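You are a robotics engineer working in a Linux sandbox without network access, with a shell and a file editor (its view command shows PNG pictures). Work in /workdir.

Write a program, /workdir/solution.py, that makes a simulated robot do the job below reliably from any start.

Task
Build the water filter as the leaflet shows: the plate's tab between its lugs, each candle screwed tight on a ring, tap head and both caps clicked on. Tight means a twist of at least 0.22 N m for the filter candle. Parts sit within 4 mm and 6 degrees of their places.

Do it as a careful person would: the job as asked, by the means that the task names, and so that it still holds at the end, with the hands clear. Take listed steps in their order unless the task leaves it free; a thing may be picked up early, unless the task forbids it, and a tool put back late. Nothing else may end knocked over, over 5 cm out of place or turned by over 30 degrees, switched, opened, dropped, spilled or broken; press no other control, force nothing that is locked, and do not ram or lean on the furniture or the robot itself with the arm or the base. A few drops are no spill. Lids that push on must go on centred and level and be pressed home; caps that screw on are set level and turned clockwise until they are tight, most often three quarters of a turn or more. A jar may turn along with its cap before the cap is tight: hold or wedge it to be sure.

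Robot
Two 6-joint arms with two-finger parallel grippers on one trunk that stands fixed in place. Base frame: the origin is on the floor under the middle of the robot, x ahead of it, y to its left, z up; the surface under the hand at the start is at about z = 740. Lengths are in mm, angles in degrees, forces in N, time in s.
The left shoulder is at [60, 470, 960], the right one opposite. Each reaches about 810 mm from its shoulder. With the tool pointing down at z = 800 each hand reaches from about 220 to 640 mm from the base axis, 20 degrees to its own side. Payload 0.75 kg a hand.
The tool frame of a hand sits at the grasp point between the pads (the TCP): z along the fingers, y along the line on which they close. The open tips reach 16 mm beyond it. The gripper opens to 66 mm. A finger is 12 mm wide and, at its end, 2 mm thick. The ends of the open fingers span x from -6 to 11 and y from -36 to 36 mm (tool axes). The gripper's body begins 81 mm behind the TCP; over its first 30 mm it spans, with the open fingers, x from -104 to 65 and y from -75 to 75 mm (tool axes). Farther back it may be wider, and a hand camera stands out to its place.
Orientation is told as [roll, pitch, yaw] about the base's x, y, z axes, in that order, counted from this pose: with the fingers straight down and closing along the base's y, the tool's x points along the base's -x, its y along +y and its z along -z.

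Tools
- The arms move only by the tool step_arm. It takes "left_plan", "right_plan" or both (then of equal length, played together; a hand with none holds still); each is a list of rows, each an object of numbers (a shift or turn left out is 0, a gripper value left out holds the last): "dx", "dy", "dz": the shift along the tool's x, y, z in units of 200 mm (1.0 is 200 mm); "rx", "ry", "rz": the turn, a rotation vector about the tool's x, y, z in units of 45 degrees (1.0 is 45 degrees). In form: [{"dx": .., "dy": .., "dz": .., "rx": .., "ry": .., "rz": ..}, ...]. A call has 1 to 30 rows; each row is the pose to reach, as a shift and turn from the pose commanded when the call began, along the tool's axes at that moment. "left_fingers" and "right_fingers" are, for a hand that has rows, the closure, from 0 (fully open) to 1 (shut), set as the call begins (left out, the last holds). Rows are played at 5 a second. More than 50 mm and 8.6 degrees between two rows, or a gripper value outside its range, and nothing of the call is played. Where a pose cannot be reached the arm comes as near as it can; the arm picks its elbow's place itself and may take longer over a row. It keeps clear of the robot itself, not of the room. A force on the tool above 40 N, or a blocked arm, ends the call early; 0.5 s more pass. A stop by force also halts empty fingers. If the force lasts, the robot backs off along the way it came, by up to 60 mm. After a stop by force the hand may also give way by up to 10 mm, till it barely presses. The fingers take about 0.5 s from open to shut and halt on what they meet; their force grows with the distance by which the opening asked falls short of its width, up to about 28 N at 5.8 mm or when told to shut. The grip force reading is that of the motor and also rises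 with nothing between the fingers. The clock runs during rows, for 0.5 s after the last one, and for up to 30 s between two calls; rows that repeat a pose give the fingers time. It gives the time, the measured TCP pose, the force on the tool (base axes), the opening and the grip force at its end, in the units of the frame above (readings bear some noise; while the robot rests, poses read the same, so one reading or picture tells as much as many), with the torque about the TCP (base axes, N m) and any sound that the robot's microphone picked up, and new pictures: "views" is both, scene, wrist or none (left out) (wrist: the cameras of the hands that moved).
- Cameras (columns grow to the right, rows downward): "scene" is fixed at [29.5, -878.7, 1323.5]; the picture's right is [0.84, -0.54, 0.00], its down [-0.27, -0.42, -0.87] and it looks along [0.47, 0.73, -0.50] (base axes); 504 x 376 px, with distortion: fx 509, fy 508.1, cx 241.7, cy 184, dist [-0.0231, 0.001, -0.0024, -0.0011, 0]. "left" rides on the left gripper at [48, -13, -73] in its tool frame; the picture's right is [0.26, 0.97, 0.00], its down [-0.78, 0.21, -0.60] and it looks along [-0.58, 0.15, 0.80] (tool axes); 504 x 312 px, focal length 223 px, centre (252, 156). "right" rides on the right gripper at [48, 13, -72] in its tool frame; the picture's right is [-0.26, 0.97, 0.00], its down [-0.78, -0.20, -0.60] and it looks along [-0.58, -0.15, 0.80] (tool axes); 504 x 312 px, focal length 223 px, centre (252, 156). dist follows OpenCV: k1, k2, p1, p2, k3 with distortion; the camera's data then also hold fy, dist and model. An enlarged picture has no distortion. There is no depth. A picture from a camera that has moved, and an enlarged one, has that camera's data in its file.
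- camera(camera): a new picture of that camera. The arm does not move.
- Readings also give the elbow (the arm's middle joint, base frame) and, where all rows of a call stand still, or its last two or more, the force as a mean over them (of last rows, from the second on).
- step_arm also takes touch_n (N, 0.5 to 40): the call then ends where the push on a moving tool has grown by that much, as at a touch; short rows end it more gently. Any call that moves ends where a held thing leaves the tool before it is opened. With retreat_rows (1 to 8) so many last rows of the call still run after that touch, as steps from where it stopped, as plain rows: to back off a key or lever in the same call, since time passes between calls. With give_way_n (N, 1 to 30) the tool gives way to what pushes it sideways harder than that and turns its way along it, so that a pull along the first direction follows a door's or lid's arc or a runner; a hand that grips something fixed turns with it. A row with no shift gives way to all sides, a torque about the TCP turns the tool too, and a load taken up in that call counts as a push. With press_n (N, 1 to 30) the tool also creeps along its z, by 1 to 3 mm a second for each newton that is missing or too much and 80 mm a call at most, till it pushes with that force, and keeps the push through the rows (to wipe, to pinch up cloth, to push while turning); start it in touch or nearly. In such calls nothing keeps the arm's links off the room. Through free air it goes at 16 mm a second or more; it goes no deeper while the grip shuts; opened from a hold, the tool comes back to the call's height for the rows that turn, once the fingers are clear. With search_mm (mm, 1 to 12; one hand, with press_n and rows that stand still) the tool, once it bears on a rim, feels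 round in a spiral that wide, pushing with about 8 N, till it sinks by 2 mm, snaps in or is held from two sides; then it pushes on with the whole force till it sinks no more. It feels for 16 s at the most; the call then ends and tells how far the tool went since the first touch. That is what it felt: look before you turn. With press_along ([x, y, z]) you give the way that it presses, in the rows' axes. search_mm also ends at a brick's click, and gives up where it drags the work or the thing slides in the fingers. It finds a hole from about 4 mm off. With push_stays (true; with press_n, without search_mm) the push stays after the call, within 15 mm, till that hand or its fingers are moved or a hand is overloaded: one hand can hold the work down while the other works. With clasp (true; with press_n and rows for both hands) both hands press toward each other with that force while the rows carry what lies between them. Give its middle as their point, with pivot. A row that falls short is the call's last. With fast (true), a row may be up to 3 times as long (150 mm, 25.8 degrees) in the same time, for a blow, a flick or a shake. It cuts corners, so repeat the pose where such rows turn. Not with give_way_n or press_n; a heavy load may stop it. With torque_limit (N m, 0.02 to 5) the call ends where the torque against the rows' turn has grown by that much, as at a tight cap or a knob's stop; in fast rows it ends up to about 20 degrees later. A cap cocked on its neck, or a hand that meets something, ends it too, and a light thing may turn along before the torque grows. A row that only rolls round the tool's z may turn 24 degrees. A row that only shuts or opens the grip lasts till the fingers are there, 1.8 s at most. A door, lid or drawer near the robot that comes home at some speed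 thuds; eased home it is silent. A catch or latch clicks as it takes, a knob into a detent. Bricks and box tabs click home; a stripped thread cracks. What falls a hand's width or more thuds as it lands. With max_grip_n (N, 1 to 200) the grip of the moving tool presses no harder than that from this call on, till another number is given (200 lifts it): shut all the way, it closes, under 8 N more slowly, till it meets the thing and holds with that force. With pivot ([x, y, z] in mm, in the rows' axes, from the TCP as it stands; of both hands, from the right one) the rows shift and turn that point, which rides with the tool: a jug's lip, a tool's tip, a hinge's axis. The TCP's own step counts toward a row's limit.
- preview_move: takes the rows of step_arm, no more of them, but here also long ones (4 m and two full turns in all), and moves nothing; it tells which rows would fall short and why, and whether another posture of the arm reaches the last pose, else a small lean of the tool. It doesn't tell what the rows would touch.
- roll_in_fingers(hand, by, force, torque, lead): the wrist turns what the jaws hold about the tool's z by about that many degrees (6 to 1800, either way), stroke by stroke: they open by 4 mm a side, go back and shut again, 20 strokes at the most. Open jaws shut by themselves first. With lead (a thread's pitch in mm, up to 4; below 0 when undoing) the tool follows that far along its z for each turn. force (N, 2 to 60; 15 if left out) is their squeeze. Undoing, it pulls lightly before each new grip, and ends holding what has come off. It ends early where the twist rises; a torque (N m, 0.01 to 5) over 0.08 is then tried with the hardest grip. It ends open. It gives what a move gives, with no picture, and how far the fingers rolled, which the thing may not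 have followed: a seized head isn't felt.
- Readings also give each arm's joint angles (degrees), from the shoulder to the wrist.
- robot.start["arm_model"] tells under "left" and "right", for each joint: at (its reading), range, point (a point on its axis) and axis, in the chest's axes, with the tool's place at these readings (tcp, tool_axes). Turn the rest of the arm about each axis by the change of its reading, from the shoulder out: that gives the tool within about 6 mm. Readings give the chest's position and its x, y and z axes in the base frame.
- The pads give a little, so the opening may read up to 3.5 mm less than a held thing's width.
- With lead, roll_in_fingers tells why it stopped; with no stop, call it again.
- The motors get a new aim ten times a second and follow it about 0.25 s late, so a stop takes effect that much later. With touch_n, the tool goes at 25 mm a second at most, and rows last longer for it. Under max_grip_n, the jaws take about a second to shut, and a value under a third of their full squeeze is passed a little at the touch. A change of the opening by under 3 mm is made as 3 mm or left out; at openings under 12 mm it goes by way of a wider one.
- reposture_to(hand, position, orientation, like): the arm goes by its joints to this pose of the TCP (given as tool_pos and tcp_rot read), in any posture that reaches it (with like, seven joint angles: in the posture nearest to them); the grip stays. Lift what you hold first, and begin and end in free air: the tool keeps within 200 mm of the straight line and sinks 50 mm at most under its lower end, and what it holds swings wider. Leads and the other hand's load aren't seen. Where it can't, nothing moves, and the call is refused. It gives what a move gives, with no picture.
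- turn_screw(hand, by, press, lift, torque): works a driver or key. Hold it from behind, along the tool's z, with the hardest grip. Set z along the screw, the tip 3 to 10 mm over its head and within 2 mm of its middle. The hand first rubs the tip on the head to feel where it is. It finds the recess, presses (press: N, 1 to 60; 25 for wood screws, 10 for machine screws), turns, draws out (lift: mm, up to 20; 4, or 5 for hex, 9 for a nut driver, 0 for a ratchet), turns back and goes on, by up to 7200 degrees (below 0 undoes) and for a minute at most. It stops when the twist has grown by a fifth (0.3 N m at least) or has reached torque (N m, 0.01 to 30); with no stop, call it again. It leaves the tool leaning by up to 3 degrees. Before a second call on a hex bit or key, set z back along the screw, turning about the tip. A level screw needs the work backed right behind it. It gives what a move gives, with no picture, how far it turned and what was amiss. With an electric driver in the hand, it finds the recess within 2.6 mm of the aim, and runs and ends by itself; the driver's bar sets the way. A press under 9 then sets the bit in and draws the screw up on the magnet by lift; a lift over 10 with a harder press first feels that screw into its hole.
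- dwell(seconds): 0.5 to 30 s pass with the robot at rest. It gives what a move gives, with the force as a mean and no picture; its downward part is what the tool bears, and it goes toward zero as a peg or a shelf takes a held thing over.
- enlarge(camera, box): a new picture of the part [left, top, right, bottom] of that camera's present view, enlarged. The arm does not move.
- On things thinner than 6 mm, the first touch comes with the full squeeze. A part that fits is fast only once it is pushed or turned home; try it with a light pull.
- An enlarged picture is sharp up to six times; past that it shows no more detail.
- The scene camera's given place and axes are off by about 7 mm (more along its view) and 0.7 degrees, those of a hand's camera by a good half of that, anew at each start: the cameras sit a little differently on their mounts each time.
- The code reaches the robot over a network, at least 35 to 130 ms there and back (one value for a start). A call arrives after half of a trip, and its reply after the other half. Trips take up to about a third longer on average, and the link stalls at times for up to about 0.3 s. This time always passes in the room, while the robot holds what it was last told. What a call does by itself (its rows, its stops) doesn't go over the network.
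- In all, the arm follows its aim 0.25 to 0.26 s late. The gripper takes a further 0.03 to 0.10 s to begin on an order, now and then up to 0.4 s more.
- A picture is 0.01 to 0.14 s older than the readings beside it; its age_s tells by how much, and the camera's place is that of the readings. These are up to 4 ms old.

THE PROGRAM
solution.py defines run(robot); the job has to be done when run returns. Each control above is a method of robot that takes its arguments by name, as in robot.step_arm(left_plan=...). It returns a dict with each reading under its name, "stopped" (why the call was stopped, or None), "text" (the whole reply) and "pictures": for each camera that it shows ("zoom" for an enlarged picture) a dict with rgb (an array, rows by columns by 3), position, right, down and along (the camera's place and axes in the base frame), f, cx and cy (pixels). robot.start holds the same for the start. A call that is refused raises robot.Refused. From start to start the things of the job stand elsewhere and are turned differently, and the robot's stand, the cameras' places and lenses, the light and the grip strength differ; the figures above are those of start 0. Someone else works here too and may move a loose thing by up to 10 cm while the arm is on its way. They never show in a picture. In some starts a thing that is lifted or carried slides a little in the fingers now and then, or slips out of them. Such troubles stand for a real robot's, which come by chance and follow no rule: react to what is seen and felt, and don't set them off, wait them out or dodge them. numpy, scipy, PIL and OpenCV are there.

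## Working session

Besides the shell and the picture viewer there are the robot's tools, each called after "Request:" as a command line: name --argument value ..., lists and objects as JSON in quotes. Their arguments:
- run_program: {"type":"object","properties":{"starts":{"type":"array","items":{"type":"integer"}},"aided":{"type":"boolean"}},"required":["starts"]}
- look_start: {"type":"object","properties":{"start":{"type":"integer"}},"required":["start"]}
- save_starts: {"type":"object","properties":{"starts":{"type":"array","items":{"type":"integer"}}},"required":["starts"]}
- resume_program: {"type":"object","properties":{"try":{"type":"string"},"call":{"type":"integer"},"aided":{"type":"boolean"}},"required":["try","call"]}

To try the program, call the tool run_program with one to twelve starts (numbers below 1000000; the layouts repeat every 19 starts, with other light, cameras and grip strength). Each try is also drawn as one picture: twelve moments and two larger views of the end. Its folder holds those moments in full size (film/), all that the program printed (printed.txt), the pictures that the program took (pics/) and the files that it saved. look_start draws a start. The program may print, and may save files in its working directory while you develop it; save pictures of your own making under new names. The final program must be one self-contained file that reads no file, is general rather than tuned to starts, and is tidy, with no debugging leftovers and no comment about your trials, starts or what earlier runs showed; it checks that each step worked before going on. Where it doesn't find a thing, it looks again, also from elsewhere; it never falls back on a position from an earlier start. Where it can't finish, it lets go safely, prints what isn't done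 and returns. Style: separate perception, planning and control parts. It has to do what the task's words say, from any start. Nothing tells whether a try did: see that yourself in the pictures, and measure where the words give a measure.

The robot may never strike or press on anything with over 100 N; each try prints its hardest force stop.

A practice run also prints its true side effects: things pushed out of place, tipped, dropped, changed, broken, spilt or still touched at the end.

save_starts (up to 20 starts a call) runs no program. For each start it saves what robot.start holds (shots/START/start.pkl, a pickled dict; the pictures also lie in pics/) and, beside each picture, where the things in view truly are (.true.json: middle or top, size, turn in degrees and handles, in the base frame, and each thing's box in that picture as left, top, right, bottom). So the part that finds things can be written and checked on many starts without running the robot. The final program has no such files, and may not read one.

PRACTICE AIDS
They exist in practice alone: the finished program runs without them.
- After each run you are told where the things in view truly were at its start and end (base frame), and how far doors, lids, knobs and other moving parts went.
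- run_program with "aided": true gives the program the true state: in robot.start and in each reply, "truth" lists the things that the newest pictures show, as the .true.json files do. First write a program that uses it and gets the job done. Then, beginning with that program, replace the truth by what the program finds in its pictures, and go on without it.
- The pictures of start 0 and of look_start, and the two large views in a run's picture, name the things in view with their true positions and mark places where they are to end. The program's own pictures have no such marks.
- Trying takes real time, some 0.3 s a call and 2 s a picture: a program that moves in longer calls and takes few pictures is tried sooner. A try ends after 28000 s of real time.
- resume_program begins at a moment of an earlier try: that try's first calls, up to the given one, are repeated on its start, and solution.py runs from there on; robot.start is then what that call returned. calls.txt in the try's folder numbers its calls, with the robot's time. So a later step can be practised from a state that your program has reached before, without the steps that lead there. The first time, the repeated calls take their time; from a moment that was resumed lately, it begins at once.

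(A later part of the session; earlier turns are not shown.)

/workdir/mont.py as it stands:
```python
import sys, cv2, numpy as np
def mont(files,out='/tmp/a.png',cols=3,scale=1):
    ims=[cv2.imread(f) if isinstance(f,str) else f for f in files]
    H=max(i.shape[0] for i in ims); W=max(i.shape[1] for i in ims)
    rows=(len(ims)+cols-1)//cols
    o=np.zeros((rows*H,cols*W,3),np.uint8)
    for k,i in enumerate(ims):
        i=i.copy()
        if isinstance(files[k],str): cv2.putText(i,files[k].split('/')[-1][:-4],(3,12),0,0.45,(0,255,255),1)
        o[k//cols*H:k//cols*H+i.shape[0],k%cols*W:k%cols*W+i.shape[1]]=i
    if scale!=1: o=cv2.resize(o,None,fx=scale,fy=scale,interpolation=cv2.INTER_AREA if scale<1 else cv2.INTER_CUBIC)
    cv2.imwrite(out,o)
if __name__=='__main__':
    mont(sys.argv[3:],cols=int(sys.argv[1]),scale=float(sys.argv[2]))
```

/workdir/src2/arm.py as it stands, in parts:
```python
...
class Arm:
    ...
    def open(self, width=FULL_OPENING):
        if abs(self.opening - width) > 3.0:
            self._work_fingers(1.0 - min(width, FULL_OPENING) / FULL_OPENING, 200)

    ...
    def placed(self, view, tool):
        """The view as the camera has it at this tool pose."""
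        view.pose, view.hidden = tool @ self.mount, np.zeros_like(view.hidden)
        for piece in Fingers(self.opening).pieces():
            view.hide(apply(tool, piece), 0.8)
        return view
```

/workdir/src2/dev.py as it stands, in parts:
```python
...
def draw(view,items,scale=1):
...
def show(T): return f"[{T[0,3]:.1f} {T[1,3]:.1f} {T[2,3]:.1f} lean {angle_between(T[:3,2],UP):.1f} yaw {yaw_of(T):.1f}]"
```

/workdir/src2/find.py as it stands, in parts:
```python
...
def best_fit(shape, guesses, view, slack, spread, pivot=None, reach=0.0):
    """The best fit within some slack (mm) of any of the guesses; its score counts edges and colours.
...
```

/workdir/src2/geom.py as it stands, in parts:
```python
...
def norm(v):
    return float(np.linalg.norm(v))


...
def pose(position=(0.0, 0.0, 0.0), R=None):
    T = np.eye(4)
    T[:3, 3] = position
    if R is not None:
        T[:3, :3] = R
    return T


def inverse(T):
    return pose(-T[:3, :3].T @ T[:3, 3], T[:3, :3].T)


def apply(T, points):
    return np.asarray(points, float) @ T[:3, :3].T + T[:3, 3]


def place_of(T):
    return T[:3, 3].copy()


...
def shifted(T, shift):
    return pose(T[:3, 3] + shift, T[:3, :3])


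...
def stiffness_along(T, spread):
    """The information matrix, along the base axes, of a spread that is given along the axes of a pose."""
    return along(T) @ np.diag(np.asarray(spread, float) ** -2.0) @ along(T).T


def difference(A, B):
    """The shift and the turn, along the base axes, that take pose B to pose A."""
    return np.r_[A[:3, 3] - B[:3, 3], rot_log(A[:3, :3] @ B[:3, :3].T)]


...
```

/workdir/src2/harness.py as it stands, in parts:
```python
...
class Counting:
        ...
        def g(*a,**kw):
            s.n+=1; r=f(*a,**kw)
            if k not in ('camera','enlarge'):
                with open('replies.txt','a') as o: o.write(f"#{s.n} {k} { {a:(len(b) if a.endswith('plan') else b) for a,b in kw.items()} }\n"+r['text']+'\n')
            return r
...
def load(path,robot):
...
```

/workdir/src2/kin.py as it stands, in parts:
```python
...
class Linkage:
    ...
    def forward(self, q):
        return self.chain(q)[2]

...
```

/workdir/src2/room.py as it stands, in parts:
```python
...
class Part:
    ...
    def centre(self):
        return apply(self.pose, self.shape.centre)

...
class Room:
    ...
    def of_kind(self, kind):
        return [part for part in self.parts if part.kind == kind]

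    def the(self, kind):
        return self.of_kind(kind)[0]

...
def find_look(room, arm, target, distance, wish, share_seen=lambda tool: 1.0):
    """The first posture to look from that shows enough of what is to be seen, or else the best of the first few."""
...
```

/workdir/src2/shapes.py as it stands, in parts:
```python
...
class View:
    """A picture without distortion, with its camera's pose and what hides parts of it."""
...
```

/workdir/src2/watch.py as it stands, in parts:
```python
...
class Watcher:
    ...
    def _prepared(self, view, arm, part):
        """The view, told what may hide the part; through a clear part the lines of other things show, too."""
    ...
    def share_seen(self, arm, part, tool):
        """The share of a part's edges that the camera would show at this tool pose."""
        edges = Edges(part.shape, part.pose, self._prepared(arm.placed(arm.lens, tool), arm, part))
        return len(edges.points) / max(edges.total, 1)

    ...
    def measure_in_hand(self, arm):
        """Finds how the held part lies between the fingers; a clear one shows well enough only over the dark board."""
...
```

```bash
cd /workdir/runs/067_start114; python3 ../../mont.py 3 1 m309*.jpg m310*.jpg m311*.jpg m312*.jpg m313*.jpg m326*.jpg; sed -n '/^== step 13/,$p' log.txt | grep -v "^    g z\|tab_score" | grep -v "^  m.*hand" | cut -c1-170 | tail -75
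```

```text
  m424 lid 0.74/0.74 d [-0.  -0.2 -0.2  0.   0.  -0. ] 0.1s
 < take_hold ('open', 52.4) 1s
 < lower -0.8 0s
 < lower -0.5 0s
  m428 lid 0.78/0.77 d [ 0.1  0.5 -0.6  0.4  0.1  0. ] 0.1s
  m429 lid 0.80/0.78 d [ 0.   0.2  0.4 -0.2 -0.  -0. ] 0.1s
 < sits_well ('SEATED', 'lid', True, False, '[0.2 0.7 -0.4 lean 0.2 yaw -135.2]') 0s
== step 15 fitting the strainer call 1291 t 237.0
 > review ('strainer', '[581.7 334.1 747.2 lean 24.8 yaw 90.5]')
  m430 strainer 0.63/1.00 d [ 0.7  1.1 -1.2  1.1 -0.4  0.1] 0.1s
 < next_transfer ('left', '6.0', ('top', 35.5, 20), False) 6s
 > take_hold ('left', 'strainer', ('top', 35.5, 20), '[582.4 335.2 746.0 lean 23.7 yaw 90.3]', 'call', 1295)
  m431 strainer 0.52/1.00 d [-1.8 -0.5  1.7 -0.3  0.5 -0.1] 0.1s
  m432 strainer 0.49/1.00 d [-0.8  0.5 -0.   0.7  0.5 -0.1] 0.1s
 < take_hold ('open', 44.0) 1s
While DROP strainer ('top', 35.5, 20) 1302
   dropped truth [589.0, 373.0, 765.0] 82
While fitting the strainer: the strainer is not between the fingers.
  m433 strainer 0.54/1.00 d [10.3 -1.5 -3.  -1.6  0.2 -1.6] 0.2s
  m434 strainer 0.16/1.00 d [ 0.8  1.4  3.  -0.6  1.2  0.1] 0.2s
  m435 strainer 0.16/1.00 d [12.5 -0.5 -4.1  2.4  1.5 -1.2] 0.2s
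  m436 strainer 0.14/1.00 d [18.1 -4.   3.3  0.6  1.4 -2.5] 0.2s
  m437 strainer 0.14/1.00 d [10.9  2.1  0.4  0.4 -2.5  3.3] 0.2s
  m438 strainer 0.13/1.00 d [13.9  0.5 -3.4  1.1 -1.5  2.5] 0.2s
  m439 strainer 0.13/1.00 d [ 2.3 11.1 -0.5 -1.   1.1  5. ] 0.2s
  m440 strainer 0.15/1.00 d [ 9.5 12.9 -2.1  2.   0.3  2.8] 0.2s
  m441 strainer 0.15/1.00 d [ 7.9 12.6 -0.1 -2.  -1.3 -2.1] 0.2s
  m442 strainer 0.14/1.00 d [ 7.3  1.4  0.7  3.2  5.3 -0. ] 0.2s
  m443 strainer 0.13/1.00 d [ 6.9 -0.3 -2.6 -0.2 -0.9  2.5] 0.2s
  m444 strainer 0.08/1.00 d [ 8.9 17.   1.1  0.3  0.3 -3.9] 0.2s
  m445 strainer 0.15/1.00 d [ 7.4  2.6  0.7  2.7 -1.9  3. ] 0.2s
  m446 strainer 0.45/1.00 d [-0.8  1.1  1.8  0.2 -0.1  0.2] 0.2s
 < identify ('strainer', True, 2, '[579.1 349.2 762.9 lean 80.0 yaw 88.8]', '[588.9 348.5 761.1 lean 81.5 yaw 88.2]') 3s
 > review ('strainer', '[588.9 348.5 761.1 lean 81.5 yaw 88.2]')
  m447 strainer 0.50/1.00 d [-0.2  0.2  0.7  0.3 -0.   0.1] 0.1s
 < next_transfer ('left', '30.5', ('top', 35.5, 50), False) 5s
 > take_hold ('left', 'strainer', ('top', 35.5, 50), '[588.7 348.7 761.8 lean 81.3 yaw 88.4]', 'call', 1323)
  m448 strainer 0.49/0.88 d [-0.1 -1.3 -1.   0.3  0.  -0.1] 0.2s
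  m449 strainer 0.52/0.88 d [-0.1 -0.5 -0.   0.   0.  -0. ] 0.1s
 < take_hold ('open', 43.7) 1s
 > set_down ('left', '[378.2 -99.7 752.0 lean 0.0 yaw 0.0]')
 < lower -0.0 0s
 > review ('strainer', '[377.3 -101.1 752.0 lean 0.0 yaw -15.6]')
  m452 strainer 0.63/1.00 d [ 0.   1.9 -2.   0.4 -0.4  0. ] 0.1s
 < next_transfer ('right', '6.7', ('top', 35.5, 10), True) 1s
 > take_hold ('right', 'strainer', ('top', 35.5, 10), '[376.9 -99.6 751.3 lean 0.1 yaw -15.6]', 'call', 1347)
  m453 strainer 0.64/1.00 d [-0.1 -0.  -0.8  0.4 -0.4  0. ] 0.1s
  m454 strainer 0.67/1.00 d [ 0.   0.  -0.4  0.3 -0.3  0. ] 0.0s
 < take_hold ('open', 44.0) 1s
  m457 lid 0.70/0.36 d [ 0.1 -0.1  0.1  0.   0.2  0.1] 0.1s
 < lower -1.5 0s
  m459 strainer 0.61/0.93 d [-1.9 -0.2 -2.2 -0.8  0.2  0. ] 0.1s
  m460 lid 0.72/0.56 d [-1.6  1.1 -0.3  0.3  0.2  0. ] 0.1s
  m461 strainer 0.60/0.84 d [ 2.   2.4  0.4  1.3 -1.3  0. ] 0.2s
  m462 lid 0.80/0.44 d [ 0.1  0.3  0.1  0.1  0.  -0. ] 0.1s
 < sits_well ('SEATED', 'strainer', True, False, '[-1.0 -0.1 -1.4 lean 0.7 yaw 105.3]') 0s
== step 16 fitting the dust cap call 1392 t 263.0
 > review ('dust cap', '[318.3 94.9 752.3 lean 0.1 yaw 0.2]')
  m463 dust cap 0.70/1.00 d [-0.1  0.   0.2 -0.1 -0.1 -0. ] 0.1s
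 < next_transfer ('right', '17.5', ('top', 2.5, 20), True) 1s
 > take_hold ('right', 'dust cap', ('top', 2.5, 20), '[318.2 94.9 752.2 lean 0.0 yaw 0.2]', 'call', 1396)
  m464 dust cap 0.73/1.00 d [-0.7  0.   0.1  0.1 -0.1  0. ] 0.1s
  m465 dust cap 0.70/1.00 d [-0.6  0.1  0.   0.1 -0.   0. ] 0.1s
 < take_hold ('open', 54.2) 1s
  m468 lid 0.77/0.23 d [-0.1  0.4  0.2 -0.   0.  -0.1] 0.1s
 < lower 2.9 0s
 < press (True, ['heard: snap']) 0s
  m470 dust cap 0.62/1.00 d [-0.8  0.7  1.9  0.7  0.7  0.1] 0.1s
  m471 lid 0.90/0.35 d [ 0.   0.2 -0.2  0.   0.1  0. ] 0.1s
  m472 dust cap 0.61/1.00 d [ 0.2 -0.   0.  -0.7 -0.3 -0.2] 0.1s
  m473 lid 0.89/0.41 d [ 0.  -0.1  0.1  0.2  0.1 -0. ] 0.1s
 < sits_well ('SEATED', 'dust cap', True, True, '[-1.0 -0.8 1.9 lean 0.6 yaw -0.0]') 0s
== step 17  call 1433 t 268.0
OFFS plat(-0.4 -0.5 y-1) barr(0.7 -1.5) lid(0.4 -3.7) stra(-0.1 -4.5) cand(-0.4 0.2) cand(-1.1 -0.0) | believed plate (-0.4 0.8 y-0.6)
END 17
```

View /tmp/a.png

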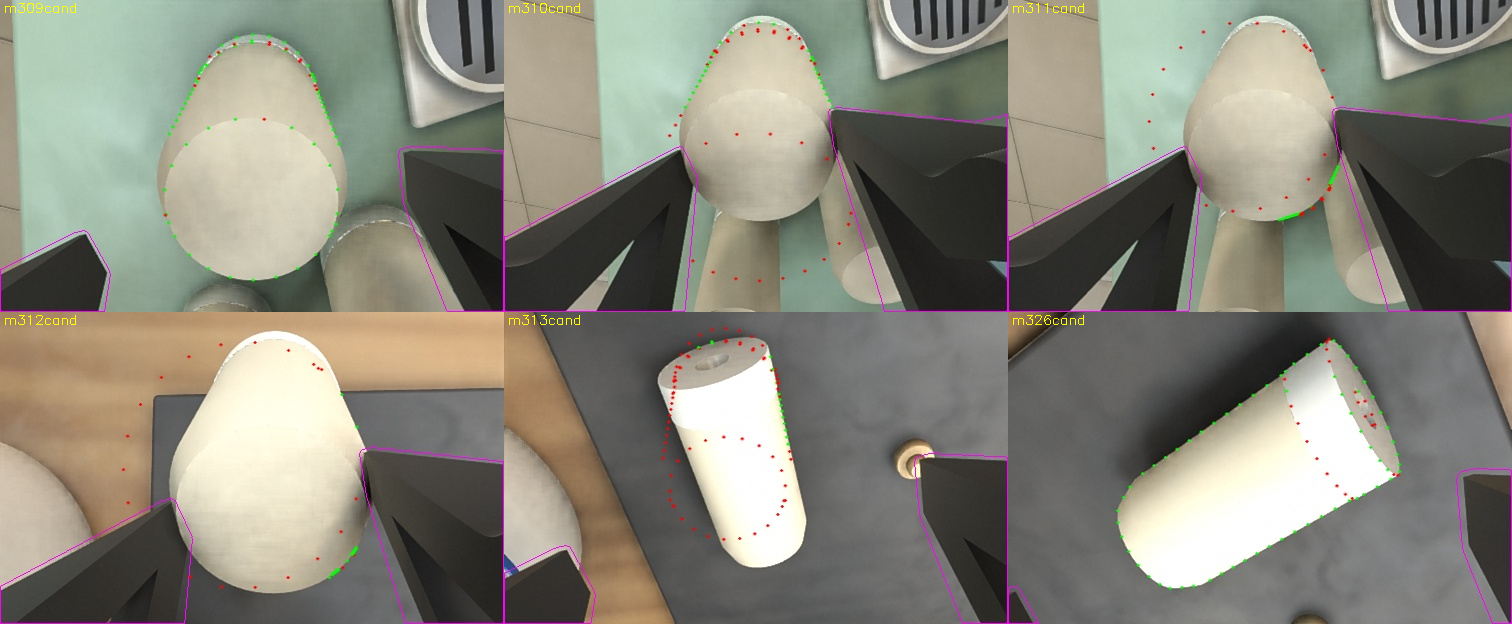

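```bash
cd /workdir; sed -n '/^class Edges/,$p' src2/shapes.py; sed -n '/^def best_fit/,/^def /p' src2/find.py
```

```text
class Edges:
    """The edge points of a shape that one view shows, in the shape's own frame."""

    def __init__(self, shape, T, view, count=None):
        self.view, count = view, count or (150 if shape.clear else 60)
        eye = apply(inverse(T), view.eye)
        pixel = max(view.depth(apply(T, shape.centre)), 20.0) / view.f
        spacing = max(min(shape.size, 200 * pixel) * 2 * np.pi / count, 2.0 * pixel)
        self.points, self.tangents = shape.edges(eye, spacing)
        self.total = len(self.points)
        pixels, normals = self.in_picture(T)
        keep = view.shows(pixels + 2 * normals) & view.shows(pixels - 2 * normals)
        keep &= (view.depth(apply(T, self.points)) > 10) & view.sees(apply(T, self.points))
        self.points, self.tangents = self.points[keep], self.tangents[keep]

    def in_picture(self, T):
        pixels = self.view.project(apply(T, self.points))
        along = unit(self.view.project(apply(T, self.points + 0.05 * self.tangents)) - pixels)
        return pixels, np.c_[-along[:, 1], along[:, 0]]

    def responses(self, T, reach):
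        """How much of an edge the picture has at each step along each point's normal."""
        pixels, normals = self.in_picture(T)
        steps = np.arange(-reach - 2, reach + 3, dtype=float)
        along = np.c_[normals[:, 1], -normals[:, 0]][:, None]
        spots = pixels[:, None] + steps[None, :, None] * normals[:, None]
        left, middle, right = (self.view.colours(spots + k * along) for k in (-1.0, 0.0, 1.0))
        across = np.linalg.norm((left + middle + right)[:, 2:] - (left + middle + right)[:, :-2], axis=2) / 3
        lengthwise = np.linalg.norm(right - left, axis=2)[:, 1:-1]
        before, here, after = across[:, :-2], across[:, 1:-1], across[:, 2:]
        peak = (here >= before) & (here > after) & self.view.shows(spots[:, 2:-2], 1)
        offsets = steps[2:-2] + np.where(peak, 0.5 * (after - before) / np.maximum(2 * here - before - after, 1e-3), 0)
        aligned = here ** 2 / (here ** 2 + (3.0 * lengthwise[:, 1:-1]) ** 2 + 1e-6)
        return pixels, normals, offsets, peak * aligned * here ** 2 / (here ** 2 + EDGE_CONTRAST ** 2)


class Fit:
    """A fitted pose, the mean response along its edges, and how many and what share of them are in view.

    For the calibration it also holds what the picture alone tells: the pose of the shape's
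    middle in the camera's frame, and the information matrix of that pose along the base axes.
    """

    def __init__(self, T, score, count, share, seen, information):
        self.pose, self.score, self.count, self.share = T, score, count, share
        self.seen, self.information = seen, information

    @property
    def gain(self):
        """How much more of the picture's edges the fit explains than chance would."""
        return (self.score - CHANCE) * self.count


def edge_equations(edges, T, pivot, sigma):
    """Normal equations for a shift (mm) and a turn about the pivot (degrees), and the summed response."""
    view = edges.view
    if len(edges.points) < 3:
        return np.zeros((6, 6)), np.zeros(6), 0.0
    pixels, normals, offsets, strength = edges.responses(T, int(np.ceil(2.5 * sigma)))
    weights = strength * np.exp(-0.5 * (offsets / sigma) ** 2)
    total = weights.sum(1)
    miss = (weights * offsets).sum(1) / (total + 1e-6)
    trust = total / (total + 0.25) / (sigma ** 2 + (weights * offsets ** 2).sum(1) / (total + 1e-6) - miss ** 2)
    world = apply(T, edges.points)
    flat = (pixels - [view.cx, view.cy]) / view.f
    pull = np.c_[normals, -(normals * flat).sum(1)] @ view.pose[:3, :3].T * (view.f / view.depth(world))[:, None]
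    jacobian = np.c_[pull, np.radians(np.cross(world - pivot, pull))]
    weighted = jacobian.T * trust * EDGE_WORTH
    return weighted @ jacobian, weighted @ miss, float(weights.max(1).sum())


def fit_shape(shape, start, view, spread, reach=6.0, prior=None, pivot=None):
    """Moves a shape from the start pose till its edges lie on those in the view.

    spread tells how far the pose may be from the prior (the start, if left out), as three shifts of
    the pivot and three turns about it along the base axes, or as a whole information matrix.
    """
    prior = start if prior is None else prior
    pivot = shape.centre if pivot is None else pivot
    stiffness = np.diag(1.0 / np.asarray(spread, float) ** 2) if np.ndim(spread) == 1 else spread
    T, sigma = start, reach / 2.0
    while True:
        edges = Edges(shape, T, view)
        for _ in range(3):
            about = apply(T, pivot)
            information, pull, _ = edge_equations(edges, T, about, max(sigma, 0.8))
            drift = np.r_[about - apply(prior, pivot), rot_log(T[:3, :3] @ prior[:3, :3].T)]
            T = nudged(T, np.linalg.solve(information + stiffness, pull - stiffness @ drift), about)
        if sigma <= 0.8:
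            break
        sigma *= 0.62
    middle = T @ pose(shape.centre)
    information, pull, response = edge_equations(edges, T, place_of(middle), 0.9)
    information += np.diag(1.0 / vec(50, 50, 50, 10, 10, 10) ** 2)
    seen = inverse(view.pose) @ nudged(middle, np.linalg.solve(information, pull), place_of(middle))
    count = len(edges.points)
    return Fit(T, response / max(count, 12), count, count / max(edges.total, 1), seen, information)


def slide_search(shape, T, view, reach, keep=3):
    """Poses, best first, at which the shape's edges match when it is slid across the view by up to reach (mm)."""
    edges = Edges(shape, T, view)
    centre = apply(T, shape.centre)
    if len(edges.points) < 6:
        return [T]
    per_mm = view.f / max(view.depth(centre), 20.0)
    scale = min(1.0, 28.0 / (shape.size * per_mm), 45.0 / (reach * per_mm))
    span = int(np.ceil(reach * per_mm * scale))
    maps = direction_maps(view, scale)
    maps = np.pad(maps, ((0, 0), (span, span), (span, span)), constant_values=CHANCE)
    pixels, normals = edges.in_picture(T)
    bins = np.round(np.arctan2(normals[:, 1], normals[:, 0]) / np.pi * len(maps)).astype(int) % len(maps)
    votes = np.zeros((2 * span + 1, 2 * span + 1), np.float32)
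    for k, (u, v) in zip(bins, (pixels * scale).astype(int)):
        votes += maps[k, v:v + 2 * span + 1, u:u + 2 * span + 1]
    rows, columns = np.nonzero(votes >= cv2.dilate(votes, np.ones((5, 5))))
    best = np.argsort(-votes[rows, columns])[:keep]
    spot = view.project(centre)
    found = []
    for shift in (np.c_[columns, rows][best] - span) / scale:
        found.append(turned(T, rot_between(view.rays(spot), view.rays(spot + shift)), view.eye))
    return found


def direction_maps(view, scale, bins=12):
    """Edge responses of a shrunken view, one map for each direction of the edge's normal."""
    size = (int(np.ceil(view.width * scale)), int(np.ceil(view.height * scale)))
    small = cv2.GaussianBlur(cv2.resize(view.rgb, size, interpolation=cv2.INTER_AREA).astype(np.float32), (0, 0), 0.6)
    gx, gy = cv2.Sobel(small, cv2.CV_32F, 1, 0) / 4, cv2.Sobel(small, cv2.CV_32F, 0, 1) / 4
    xx, xy, yy = (gx * gx).sum(2), (gx * gy).sum(2), (gy * gy).sum(2)
    power = xx + yy + 1e-6
    strength = power / (power + (1.6 * EDGE_CONTRAST) ** 2)
    hidden = cv2.resize(view.hidden, size, interpolation=cv2.INTER_NEAREST) > 0
    maps = []
    for a in np.arange(bins) * np.pi / bins:
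        c, s = np.float32(np.cos(a)), np.float32(np.sin(a))
        aligned = (c * c * xx + 2 * c * s * xy + s * s * yy) / power
        maps.append(np.where(hidden, np.float32(CHANCE), cv2.GaussianBlur(strength * aligned ** 4, (0, 0), 0.6)))
    return np.array(maps)
def best_fit(shape, guesses, view, slack, spread, pivot=None, reach=0.0):
    """The best fit within some slack (mm) of any of the guesses; its score counts edges and colours.

    reach (mm) is how far single edges may still be off when the shape as a whole has been slid into place.
    """
    keep = 3 if len(guesses) < 4 else 1
    pixels = float(np.clip(reach * view.f / view.depth(apply(guesses[0], shape.centre)), 6.0, 20.0))
    fits = [fit_shape(shape, T, view, spread, pixels, guess, pivot)
            for guess in guesses
            for T in slide_search(shape, guess, view, slack, keep) + [guess] * (keep > 1 or slack < 5.0)]
    for fit in fits:
        fit.score *= min(1.0, 0.2 + colour_match(shape, fit.pose, view))
    return max(fits, key=lambda fit: fit.gain)


def tab_score(T, view):
```

```bash
cd /workdir; python3 - <<'E'
import glob,re
for f in sorted(glob.glob('runs/05[4-9]_*/log.txt')+glob.glob('runs/06*/log.txt')):
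    L=open(f).read().split('\n')
    for a,b in zip(L,L[1:]):
        m=re.match(r'  m(\d+) hand (.*?) (\d\.\d\d)/(\d\.\d\d) d (\[.*\])',a); n=re.match(r'  m(\d+) hand (.*?) (\d\.\d\d)/(\d\.\d\d) d (\[.*\]) (\S+)s',b)
        if m and n and float(m[3])<0.44 and float(n[3])>float(m[3])+0.08 and float(m[4])>=0.2 and float(n[6])>=0.2 and m[2]!='barrel':
            print(f[5:18],m[1],m[2],m[3],'->',n[3],n[4],n[5])
E
ls runs/067_start114/pics | sed -n 1,5p; ls runs/067_start114/pics | wc -l
```

```text
054_start42/l 114 candle 0.26 -> 0.36 0.67 [ -0.3  -0.7 -12.6   3.3  -0.9  -0.1]
054_start50/l 205 vent cap 0.29 -> 0.65 0.62 [  1.6  -0.9   2.5  -7.6 -11.9  -0.2]
054_start58/l 136 tank 0.21 -> 0.36 0.21 [-5.8  0.9 -9.8  0.1  1.8  0.5]
057_start67/l 224 ring 0.31 -> 0.68 0.77 [ 2.1  1.  -0.3 -6.1  4.   0. ]
057_start69/l 231 vent cap 0.43 -> 0.69 0.53 [ 0.1  0.1  0.1  0.1 -0.5  0. ]
061_start71/l 139 plate 0.33 -> 0.66 0.47 [-0.  -0.3 -6.9 -0.7 -0.  -2. ]
061_start74/l 162 plate 0.32 -> 0.68 0.34 [ 0.1 -0.2 -7.2 -0.2 -0.3  2.2]
061_start77/l 192 vent cap 0.37 -> 0.59 0.62 [ 0.2 -0.1 -0.2  0.1 -0.3 -0. ]
061_start78/l 439 ring 0.27 -> 0.71 0.75 [ 1.1  1.3  0.1 -8.   8.4  0. ]
061_start79/l 81 candle 0.41 -> 0.50 0.44 [ 2.6  1.  -1.   0.   0.2 -0.1]
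061_start79/l 284 lid 0.41 -> 0.67 0.60 [-1.6  1.6 -0.4 -1.1 -1.3 -0.1]
061_start81/l 93 tank 0.25 -> 0.35 0.25 [-1.9 -7.9 -4.  -4.6 -0.4  2.1]
063_start86/l 209 ring 0.08 -> 0.74 0.74 [  0.7  -1.    1.2 -11.5  13.5  -1.2]
063_start86/l 304 strainer 0.20 -> 0.65 0.79 [ 4.7 -4.3  0.9  0.2  0.4 -1.9]
063_start87/l 164 plate 0.31 -> 0.61 0.31 [ 0.2 -0.1 -9.  -0.1 -0.3  2.1]
063_start92/l 177 vent cap 0.38 -> 0.63 0.64 [ 0.  -0.1 -0.3 -0.1  0.2  0. ]
063_start97/l 392 tank 0.29 -> 0.40 0.28 [-0.  -5.4 -9.4 -2.7 -1.1  1.6]
067_start113/ 215 plate 0.33 -> 0.70 0.30 [ 0.  -0.  -6.5 -0.2 -0.2  2. ]
067_start114/ 310 candle 0.30 -> 0.40 0.94 [ 18.1 -35.9   6.  -33.3 -17.4  -0.8]
067_start118/ 111 candle 0.35 -> 0.44 0.62 [-0.9 -0.5 -9.1 -0.4 -0.4  0.1]
067_start118/ 113 candle 0.37 -> 0.47 0.60 [-0.5 -1.1 -7.8 -1.   0.4 -0. ]
000_left.json
000_left.png
000_right.json
000_right.png
000_scene.json
882
```

```bash
cd /workdir; ls runs/067_start114/pics | grep -E "^(79[4-9]|80[0-9]|81[0-5])_" | grep png; cat runs/067_start114/pics/$(ls runs/067_start114/pics | grep -E "^(80[0-9])_" | grep json | head -1); sed -n '/^class View/,/^class Shape/p' src2/shapes.py | head -60; cat /tmp/t3.py | head -20; grep -n "^#80[0-9]\|^#79[6-9]" runs/067_start114/replies.txt
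```

```text
794_right.png
796_right.png
798_right.png
800_zoom.png
802_zoom.png
804_zoom.png
805_right.png
807_zoom.png
809_zoom.png
815_zoom.png
{"position": [305.1, -157.1, 1002.5], "right": [0.7697, 0.6153, 0.1697], "down": [0.4301, -0.6965, 0.5745], "along": [0.4717, -0.3692, -0.8008], "f": 821.3, "cx": 286.8, "cy": 411.7, "age_s": 0.04}class View:
    """A picture without distortion, with its camera's pose and what hides parts of it."""

    def __init__(self, picture, camera_pose=None):
        self.f, self.cx, self.cy = float(picture["f"]), float(picture["cx"]), float(picture["cy"])
        rgb = np.asarray(picture["rgb"], np.uint8)
        if picture.get("dist") is not None:
            lens = np.array([[self.f, 0, self.cx - 0.5], [0, picture.get("fy", self.f), self.cy - 0.5], [0, 0, 1]])
            ideal = lens.copy()
            ideal[1, 1] = self.f
            rgb = cv2.undistort(rgb, lens, np.asarray(picture["dist"], float), None, ideal)
        if camera_pose is None:
            axes = np.c_[picture["right"], picture["down"], picture["along"]]
            camera_pose = pose(picture["position"], Rotation.from_matrix(axes).as_matrix())
        self.rgb, self.pose = rgb, camera_pose
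        self.height, self.width = rgb.shape[:2]
        self.hidden = np.zeros(rgb.shape[:2], np.uint8)
        self.blockers = []
        self.smooth = cv2.GaussianBlur(rgb.astype(np.float32), (0, 0), 0.7)

    @property
    def eye(self):
        return self.pose[:3, 3]

    def depth(self, points):
        return (np.asarray(points, float) - self.eye) @ self.pose[:3, 2]

    def project(self, points):
        local = (np.asarray(points, float) - self.eye) @ self.pose[:3, :3]
        return self.f * local[..., :2] / np.maximum(local[..., 2:], 1.0) + [self.cx, self.cy]

    def rays(self, pixels):
        flat = (np.asarray(pixels, float) - [self.cx, self.cy]) / self.f
        return np.concatenate([flat, np.ones_like(flat[..., :1])], -1) @ self.pose[:3, :3].T

    def within(self, pixels, border):
        u, v = pixels[..., 0], pixels[..., 1]
        return (u > border) & (u < self.width - border) & (v > border) & (v < self.height - border)

    def shows(self, pixels, border=3):
        rows, columns = np.clip(pixels[..., 1], 0, self.height - 1), np.clip(pixels[..., 0], 0, self.width - 1)
        return self.within(pixels, border) & (self.hidden[rows.astype(int), columns.astype(int)] == 0)

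    def sees(self, points):
        """Which points no other known thing stands in front of."""
        free = np.ones(len(points), bool)
        for shape, T in self.blockers:
            to_local = inverse(T)
            eye = apply(to_local, self.eye)
            rays = apply(to_local, points) - eye
            near = np.linalg.norm(np.cross(unit(rays), shape.centre - eye), axis=1) < shape.size
            if near.any():
                free[near] &= (1.0 - shape.cast(eye, rays[near])[0]) * np.linalg.norm(rays[near], axis=1) < 2.0
        return free

    def colours(self, pixels):
        grid = np.atleast_3d(pixels.reshape(len(pixels), -1, 2) - 0.5).astype(np.float32)
        found = cv2.remap(self.smooth, grid[..., 0], grid[..., 1], cv2.INTER_LINEAR, borderMode=cv2.BORDER_REPLICATE)
        return found.reshape(pixels.shape[:-1] + (3,))

import sys; sys.path[:0]=['/workdir/src2','/workdir']
from job import *
from dev import *
import harness,time
job=harness.load('/workdir/runs/057_start62/fail_424.pkl',None)
room=job.room; arm=job.right
print(show(room.board))
for p in room.parts: print(p.kind,show(p.pose),np.round(room.on_board(p.centre)),p.seat is not None)
v=room.the('vent cap')
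for other in room.parts:
    if other is v or other.seat: continue
    if norm(other.centre-v.centre)>250: continue
    other.lost=True; keep=other.stay.pose; other.stay.pose=pose(UP*752)
    w=ways_to_take(room,arm,v,v.pose); print(other.kind,len(w),w and w[0][0])
    other.lost=False; other.stay.pose=keep
11218:#797 step_arm {'right_plan': 4}
11239:#800 step_arm {'right_plan': 9}
11260:#801 step_arm {'right_plan': 2}
11281:#802 step_arm {'right_plan': 2}
11302:#803 step_arm {'right_plan': 2, 'right_fingers': 1.0, 'max_grip_n': 200}
11325:#804 step_arm {'right_plan': 8}
11346:#806 step_arm {'right_plan': 6}
11367:#807 step_arm {'right_plan': 30}
11388:#808 step_arm {'right_plan': 3}
```

```bash
cd /workdir; cat > /tmp/t5.py <<'E'
import sys; sys.path[:0]=['/workdir/src2','/workdir']
from job import *
from dev import *
import harness,json,glob,watch
from PIL import Image
d='/workdir/runs/067_start114/'
job=harness.load(glob.glob(d+'ck10_*.pkl')[0],None); arm=job.right; room=job.room
part=min(room.of_kind('candle'),key=lambda p:norm(p.centre[:2]-[223,-772]))
grasp=[g for g in GRASPS['candle'] if g.family==('top',62.0,0)][0]
out=[]
for n in sys.argv[1:]:
    pic=json.load(open(d+f'pics/{n}_zoom.json')); pic['rgb']=np.array(Image.open(d+f'pics/{n}_zoom.png').convert('RGB'))
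    view=View(pic); arm.read=view.pose@inverse(arm.given_mount); arm.joints=arm.as_read.inverse(arm.read); arm.opening=46.8
    arm.held,arm.grasp,arm.in_hand=part,grasp,inverse(grasp.pose)
    view=job.watcher._prepared(arm.placed(view,arm.tool),arm,part)
    tool=arm.tool; T,pads=tool@arm.in_hand,apply(tool,[PAD_MIDDLE,0,6.]); st,pv=stiffness_along(tool,IN_HAND_SPREAD),apply(inverse(T),pads)
    print(n,show(tool))
    for sink in (0,4,7,10,14,18,22):
        f=best_fit(part.shape,[shifted(T,-UP*sink)]*4,view,12.,st,pv); print('  ',sink,'%.2f %.2f %d gain %.1f'%(f.score,f.share,f.count,f.gain),difference(f.pose,T))
        if sink==14: cv2.imwrite(f'/tmp/m{n}.jpg',draw(view,[(part.shape,f.pose)]))
    job.watcher.view_of=lambda *a:view
    print('  now',job.watcher.measure_in_hand(arm),difference(tool@arm.in_hand,T))
E
python3 /tmp/t5.py 807 809 815
```

```text
807 [400.7 -214.1 824.2 lean 179.9 yaw -150.4]
   0 0.02 0.65 78 gain -18.0 [ 7.5  3.2  1.   1.4 -3.9 -0.1]
   4 0.03 0.68 79 gain -17.7 [ 7.8  3.8 -3.   2.  -4.2 -0.1]
   7 0.01 0.72 84 gain -19.7 [ 8.8  0.1 -5.2 -0.7 -4.9 -0.5]
   10 0.03 0.71 79 gain -17.5 [ 9.1  3.7 -9.1  1.3 -4.  -0.2]
   14 0.03 0.74 80 gain -18.0 [  9.4   3.8 -12.2   1.3  -3.9  -0.2]
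   18 0.03 0.76 81 gain -17.6 [ 10.9   3.4 -16.9   0.9  -5.1  -0.3]
   22 0.03 0.78 78 gain -17.2 [ 10.9   3.6 -19.8   1.3  -5.5  -0.3]
  now False [0. 0. 0. 0. 0. 0.]
809 [400.5 -214.0 824.1 lean 179.8 yaw -150.3]
   0 0.02 0.67 97 gain -22.4 [ 7.9  2.9  1.1  1.8 -5.2 -0.2]
   4 0.02 0.68 97 gain -22.3 [ 8.3  2.6 -1.4  1.3 -4.5 -0.4]
   7 0.02 0.70 98 gain -22.5 [ 8.8  3.4 -5.8  1.2 -3.8 -0.2]
   10 0.02 0.72 99 gain -22.4 [ 9.4  3.4 -8.3  1.2 -4.4 -0.2]
   14 0.03 0.71 95 gain -21.2 [  9.4   3.7 -12.3   1.   -3.9  -0.1]
   18 0.03 0.74 95 gain -21.3 [ 11.    3.3 -16.2   0.   -3.7  -0.3]
   22 0.03 0.77 96 gain -20.8 [ 11.7   3.1 -19.8   0.6  -5.8  -0.4]
  now False [0. 0. 0. 0. 0. 0.]
815 [401.1 -213.0 819.1 lean 179.7 yaw -150.4]
   0 0.05 0.68 78 gain -15.8 [17.6  1.6  7.5 -0.2 -8.8 -1.5]
   4 0.04 0.72 83 gain -17.8 [14.   4.2  1.1  1.6 -5.6 -0.9]
   7 0.05 0.76 84 gain -17.1 [13.3  4.7 -3.1  2.2 -5.7 -0.8]
   10 0.06 0.77 83 gain -15.8 [13.4  5.8 -5.7  3.2 -6.8 -0.5]
   14 0.06 0.78 81 gain -15.5 [13.2  7.1 -9.   4.  -6.4 -0.3]
   18 0.05 0.79 79 gain -15.8 [ 13.1   8.3 -14.6   4.4  -6.   -0. ]
   22 0.05 0.82 80 gain -16.1 [ 13.2   8.5 -19.3   4.3  -6.1   0.1]
  now False [0. 0. 0. 0. 0. 0.]
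```

```bash
cd /workdir; python3 - <<'E'
import json,glob,numpy as np
for f in sorted(glob.glob('runs/067_start114/pics/*_zoom.json'),key=lambda f:int(f.split('/')[-1].split('_')[0])):
    p=json.load(open(f)); n=int(f.split('/')[-1].split('_')[0])
    if 830<n<1000 and (np.hypot(p['position'][0]-223,p['position'][1]+772)<90): print(n,p['position'],p['f'])
E
```

```text
853 [216.1, -728.3, 972.9] 505.1
855 [215.9, -727.2, 939.8] 454.0
856 [215.9, -727.2, 939.7] 469.8
862 [217.4, -729.5, 935.5] 325.8
890 [254.6, -717.0, 999.0] 522.9
893 [253.6, -802.0, 968.0] 498.9
895 [253.0, -800.6, 934.3] 443.3
896 [252.9, -800.6, 934.2] 460.3
901 [252.9, -803.3, 929.0] 320.0
970 [216.7, -772.9, 998.3] 522.5
973 [238.6, -839.8, 972.0] 501.1
975 [239.5, -842.0, 939.5] 453.1
977 [239.5, -840.2, 937.4] 463.1
984 [238.5, -839.8, 931.0] 317.9
```

```bash
cd /workdir; python3 /tmp/t5.py 862 901; python3 mont.py 2 1 /tmp/m862.jpg /tmp/m901.jpg
```

```text
862 [223.7 -774.3 866.2 lean 179.8 yaw 119.6]
   0 0.19 0.86 71 gain -4.3 [-2.3  4.8 -2.   2.7  0.9 -0.1]
   4 0.23 0.85 70 gain -1.3 [-2.7  4.2 -4.8  2.2  1.3 -0.1]
   7 0.27 0.88 71 gain 1.2 [-2.5  3.7 -9.7  1.5  1.  -0. ]
   10 0.30 0.89 72 gain 3.8 [ -2.6   3.5 -11.6   1.2   1.1   0. ]
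   14 0.36 0.89 72 gain 8.1 [ -2.7   3.5 -15.4   1.1   1.2  -0. ]
   18 0.47 0.91 74 gain 16.1 [ -2.6   3.1 -20.    0.6   1.   -0. ]
   22 0.62 0.95 77 gain 28.6 [ -2.6   2.5 -26.7  -0.    0.8  -0. ]
  now False [0. 0. 0. 0. 0. 0.]
901 [293.0 -825.1 863.0 lean 179.5 yaw 165.7]
   0 0.72 0.81 66 gain 31.3 [ 0.  -0.2 -0.  -0.1  0.1  0. ]
   4 0.72 0.81 66 gain 31.2 [ 0.  -0.2 -0.1 -0.1  0.1  0. ]
   7 0.43 0.79 64 gain 11.7 [ 0.4 -1.1 -6.7 -0.9 -0.3  0.1]
   10 0.33 0.83 67 gain 5.7 [ 0.4 -0.6 -9.5 -0.5 -0.3  0.1]
   14 0.44 0.88 71 gain 13.7 [ -0.5   0.1 -13.8  -0.2   0.3   0.1]
   18 0.43 0.90 73 gain 13.4 [ -0.2  -0.1 -18.1  -0.1   0.1   0. ]
   22 0.40 0.91 74 gain 11.0 [  0.4  -0.5 -22.   -0.6  -0.5   0.1]
  now True [ 0.  -0.2 -0.  -0.2  0.1  0. ]
```

View /tmp/a.png

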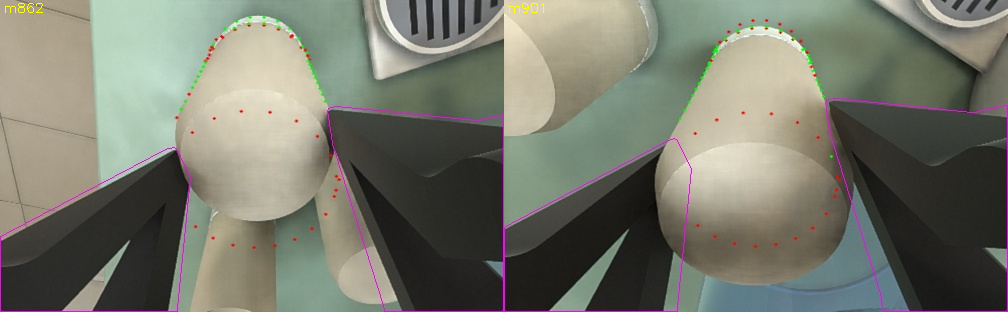

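```bash
cd /workdir; cat > /tmp/t6.py <<'E'
import sys; sys.path[:0]=['/workdir/src2','/workdir']
from job import *
from dev import *
import harness,json,glob,watch
from PIL import Image
for run in ('063_start89','063_start90'):
  d='/workdir/runs/%s/'%run
  job=harness.load(sorted(glob.glob(d+'fail_*.pkl'))[0],None); arm=job.right; room=job.room
  part,grasp,ih=arm.held,arm.grasp,arm.in_hand; print(run,part.kind,show(arm.tool),arm.opening,difference(ih,inverse(grasp.pose)))
  tool0=arm.tool; k=0
  for f in sorted(glob.glob(d+'pics/*_zoom.json')+glob.glob(d+'pics/*_right.json'),key=lambda f:int(f.split('/')[-1].split('_')[0])):
    pic=json.load(open(f)); n=int(f.split('/')[-1].split('_')[0])
    if not 380<n<560 or norm((pic['position']-place_of(tool0))[:2])>70 or pic['position'][2]>1090: continue
    k+=1
    if k not in (2,5): continue
    pic['rgb']=np.array(Image.open(f[:-4]+'png').convert('RGB'))
    view=View(pic); arm.read=view.pose@inverse(arm.given_mount); arm.joints=arm.as_read.inverse(arm.read); arm.in_hand=ih
    view=job.watcher._prepared(arm.placed(view,arm.tool),arm,part)
    tool=arm.tool; T,pads=tool@arm.in_hand,apply(tool,[PAD_MIDDLE,0,6.]); st,pv=stiffness_along(tool,IN_HAND_SPREAD),apply(inverse(T),pads)
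    print(f,show(tool))
    for sink in (0,4,7,10,14):
        ft=best_fit(part.shape,[shifted(T,-UP*sink)]*4,view,12.,st,pv); print('  ',sink,'%.2f %.2f %d gain %.1f'%(ft.score,ft.share,ft.count,ft.gain),difference(ft.pose,T))
        if sink==7: cv2.imwrite(f'/tmp/p{run[-2:]}_{k}.jpg',draw(view,[(part.shape,ft.pose)]))
    job.watcher.view_of=lambda *a:view
    print('  now',job.watcher.measure_in_hand(arm),difference(tool@arm.in_hand,T))
E
python3 /tmp/t6.py; python3 mont.py 2 1 /tmp/p89_2.jpg /tmp/p90_2.jpg
```

```text
Traceback (most recent call last):
  File "/tmp/t6.py", line 9, in <module>
    part,grasp,ih=arm.held,arm.grasp,arm.in_hand; print(run,part.kind,show(arm.tool),arm.opening,difference(ih,inverse(grasp.pose)))
                                                            ^^^^^^^^^
AttributeError: 'NoneType' object has no attribute 'kind'
[ WARN:0@0.015] global loadsave.cpp:275 findDecoder imread_('/tmp/p89_2.jpg'): can't open/read file: check file path/integrity
[ WARN:0@0.015] global loadsave.cpp:275 findDecoder imread_('/tmp/p90_2.jpg'): can't open/read file: check file path/integrity
Traceback (most recent call last):
  File "/workdir/mont.py", line 14, in <module>
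    mont(sys.argv[3:],cols=int(sys.argv[1]),scale=float(sys.argv[2]))
    ~~~~^^^^^^^^^^^^^^^^^^^^^^^^^^^^^^^^^^^^^^^^^^^^^^^^^^^^^^^^^^^^^
  File "/workdir/mont.py", line 4, in mont
    H=max(i.shape[0] for i in ims); W=max(i.shape[1] for i in ims)
  File "/workdir/mont.py", line 4, in <genexpr>
    H=max(i.shape[0] for i in ims); W=max(i.shape[1] for i in ims)
          ^^^^^^^
AttributeError: 'NoneType' object has no attribute 'shape'
```

View /tmp/a.png

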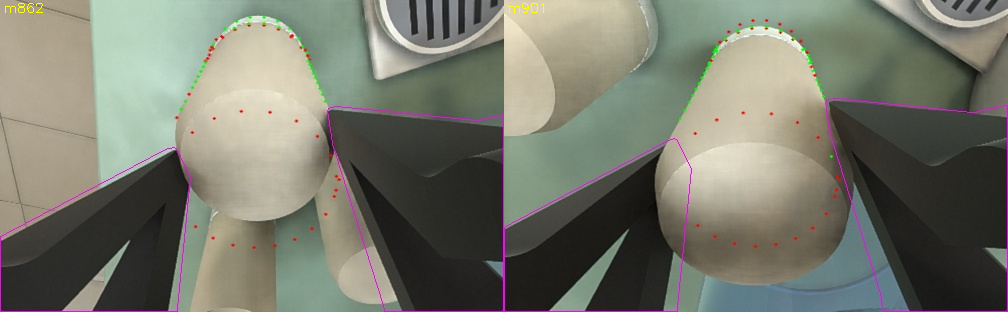

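```bash
cd /workdir; ls runs/063_start89/fail_* runs/063_start90/fail_*; sed -i "s/job=harness.load(sorted(glob.glob(d+'fail_\*.pkl'))\[0\],None)/job=next(j for j in (harness.load(p,None) for p in sorted(glob.glob(d+'fail_*.pkl'))) if j.right.held is not None)/" /tmp/t6.py; python3 /tmp/t6.py && python3 mont.py 2 1 /tmp/p89_2.jpg /tmp/p90_2.jpg
```

```text
runs/063_start89/fail_1084.pkl
runs/063_start89/fail_1332.pkl
runs/063_start89/fail_1333.pkl
runs/063_start89/fail_561.pkl
runs/063_start90/fail_1329.pkl
runs/063_start90/fail_1330.pkl
runs/063_start90/fail_569.pkl
runs/063_start90/fail_593.pkl
063_start89 plate [379.0 -685.2 992.8 lean 179.7 yaw 174.0] 13.2 [-0.7  0.2  0.4 -0.1 -0.2 -0.1]
/workdir/runs/063_start89/pics/432_right.json [377.4 -682.7 980.8 lean 179.7 yaw 174.0]
   0 0.43 0.14 42 gain 7.6 [-0.2  2.2 -0.   2.4 -1.1  0.5]
   4 0.54 0.16 46 gain 13.2 [-0.2 -0.1 -4.9  0.1 -0.  -0. ]
   7 0.56 0.17 51 gain 15.9 [-0.3 -0.1 -5.   0.1  0.1 -1.7]
   10 0.26 0.19 54 gain 0.5 [ -1.1  -1.9 -10.   -2.6   1.7   0.4]
   14 0.21 0.18 53 gain -2.3 [ -2.7  -2.2 -11.8  -2.8   2.6  -0. ]
  now False [0. 0. 0. 0. 0. 0.]
/workdir/runs/063_start89/pics/461_right.json [377.0 -682.4 981.6 lean 179.6 yaw 173.8]
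   0 0.41 0.12 38 gain 6.0 [-1.5  2.9  0.2  3.5 -0.4  0.3]
   4 0.55 0.17 50 gain 14.8 [-1.2  0.7 -4.8  1.2  1.5 -1.5]
   7 0.39 0.17 50 gain 7.2 [-1.   0.3 -5.6  0.8  1.8  0.5]
   10 0.26 0.18 53 gain 0.5 [ -1.5  -1.9 -11.3  -2.5   2.7  -0.3]
   14 0.26 0.18 51 gain 0.7 [ -1.2  -1.9 -11.5  -2.5   2.6  -0.4]
  now False [0. 0. 0. 0. 0. 0.]
063_start90 plate [412.0 -646.6 992.2 lean 179.4 yaw 166.1] 13.3 [ 0.6  0.1 -0.7  0.2  0.2  0.2]
/workdir/runs/063_start90/pics/447_right.json [409.7 -643.5 980.5 lean 179.7 yaw 166.1]
   0 0.48 0.15 43 gain 10.0 [ 0.3  0.4 -3.8  0.9 -1.4 -1.5]
   4 0.22 0.14 41 gain -1.2 [ 1.9  0.8 -5.9  1.2 -2.7  0.1]
   7 0.58 0.15 44 gain 14.6 [ 0.3 -0.3 -5.8  0.3 -0.1 -1.5]
   10 0.22 0.18 48 gain -1.6 [ 0.1 -0.4 -9.7 -0.4 -0.5  0.7]
   14 0.30 0.18 47 gain 2.2 [ -0.7  -2.5 -12.4  -2.9   2.7   0.4]
  now False [0. 0. 0. 0. 0. 0.]
/workdir/runs/063_start90/pics/476_right.json [410.3 -644.4 980.0 lean 179.5 yaw 166.1]
   0 0.50 0.13 37 gain 9.3 [-0.   2.7 -0.6  3.2 -1.  -0.1]
   4 0.57 0.16 44 gain 14.2 [-0.5  0.5 -5.6  1.3  0.8 -1.6]
   7 0.57 0.16 44 gain 14.2 [-0.5  0.6 -5.7  1.4  1.1 -1.4]
   10 0.36 0.16 43 gain 4.6 [ 0.4 -0.5 -8.2 -0.1  0.6 -0. ]
   14 0.28 0.18 49 gain 1.4 [ -2.4  -1.7 -12.7  -1.9   3.3   1.4]
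  now False [0. 0. 0. 0. 0. 0.]
```

```bash
cd /workdir; python3 - <<'E'
import glob,re,collections
c=collections.Counter(); t=collections.Counter()
for f in sorted(glob.glob('runs/05[4-9]_*/log.txt')+glob.glob('runs/06*/log.txt')):
    for a in open(f):
        m=re.match(r'  m(\d+) hand (.*?) (\d\.\d\d)/(\d\.\d\d) d (\[.*\])',a)
        if m and m[2] not in('tank','barrel'):
            t[m[2]]+=1
            if float(m[4])<0.2: c[m[2],float(m[3])<0.44, f[5:17] if float(m[3])<0.44 else '']+=1
print(t); 
for k,v in sorted(c.items()): print(k,v)
E
```

```text
Counter({'candle': 874, 'ring': 492, 'plate': 316, 'strainer': 280, 'lid': 278, 'dust cap': 263, 'tap head': 210, 'vent cap': 180})
('plate', False, '') 50
('plate', True, '063_start89/') 10
('plate', True, '063_start90/') 3
```

```bash
cd /workdir; sed -n '/^def find_look/,/^def /p' src2/room.py; cat > /tmp/t7.py <<'E'
import sys; sys.path[:0]=['/workdir/src2','/workdir']
from job import *
from dev import *
import harness,glob
for s in range(112,120):
    job=harness.load(glob.glob(f'/workdir/runs/067_start{s}/ck16_*.pkl')[0],None); arm=job.right; room=job.room
    tank,lid=room.the('tank'),room.the('lid'); out=[]
    for wish in ((0.0, 0.0, 0.0), (20.0, 10.0, 80.0), (-20.0, 10.0, -80.0)):
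        try:
            q=find_look(room,arm,tank.centre,2.0*tank.shape.size,wish,functools.partial(job.watcher.share_seen,arm,tank))
            T=arm.linkage.forward(q); out.append('%s tank %.2f lid %.2f'%(np.round(place_of(T@arm.mount)-place_of(tank.pose)),job.watcher.share_seen(arm,tank,T),job.watcher.share_seen(arm,lid,T)))
        except Setback as e: out.append(str(e))
    print(s,round(tank.shape.size),*out,sep=' | ')
E
python3 /tmp/t7.py
```

```text
def find_look(room, arm, target, distance, wish, share_seen=lambda tool: 1.0):
    """The first posture to look from that shows enough of what is to be seen, or else the best of the first few."""
    best = -1.0, None
    for q in itertools.islice(looks_at(room, arm, target, distance, wish), 16):
        best = max(best, (share_seen(arm.linkage.forward(q)), q), key=lambda look: look[0])
        if best[0] > 0.6:
            break
    if best[1] is None:
        raise Setback(f"the {arm.side} arm finds no place to look from")
    return best[1]
112 | 194 | [-201.   32.  428.] tank 0.49 lid 0.58 | [-69. 183. 562.] tank 0.44 lid 0.63 | [-208.   85.  414.] tank 0.50 lid 0.47
113 | 194 | [-196.   16.  432.] tank 0.42 lid 0.53 | [-74. 151. 447.] tank 0.41 lid 0.53 | [-213.   70.  414.] tank 0.51 lid 0.47
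114 | 194 | [-196.  145.  399.] tank 0.52 lid 0.68 | [-174.  131.  418.] tank 0.53 lid 0.49 | [-115.  149.  437.] tank 0.49 lid 0.52
115 | 194 | [-183.   65.  433.] tank 0.43 lid 0.53 | [-34. 172. 443.] tank 0.41 lid 0.52 | [-178.  123.  420.] tank 0.49 lid 0.47
116 | 194 | [-242.   68.  393.] tank 0.53 lid 0.69 | [-217.   67.  412.] tank 0.54 lid 0.49 | [-266.   -5.  380.] tank 0.51 lid 0.36
117 | 194 | [-198.    2.  431.] tank 0.48 lid 0.54 | [-98. 168. 563.] tank 0.44 lid 0.64 | [-215.  -62.  550.] tank 0.51 lid 0.63
118 | 194 | [-208.  133.  397.] tank 0.52 lid 0.68 | [-130.  118.  444.] tank 0.47 lid 0.53 | [-246.   78.  387.] tank 0.51 lid 0.37
119 | 194 | [-143.   31.  457.] tank 0.46 lid 0.50 | [-73. 197. 556.] tank 0.50 lid 0.64 | [-185.   74.  430.] tank 0.51 lid 0.54
```

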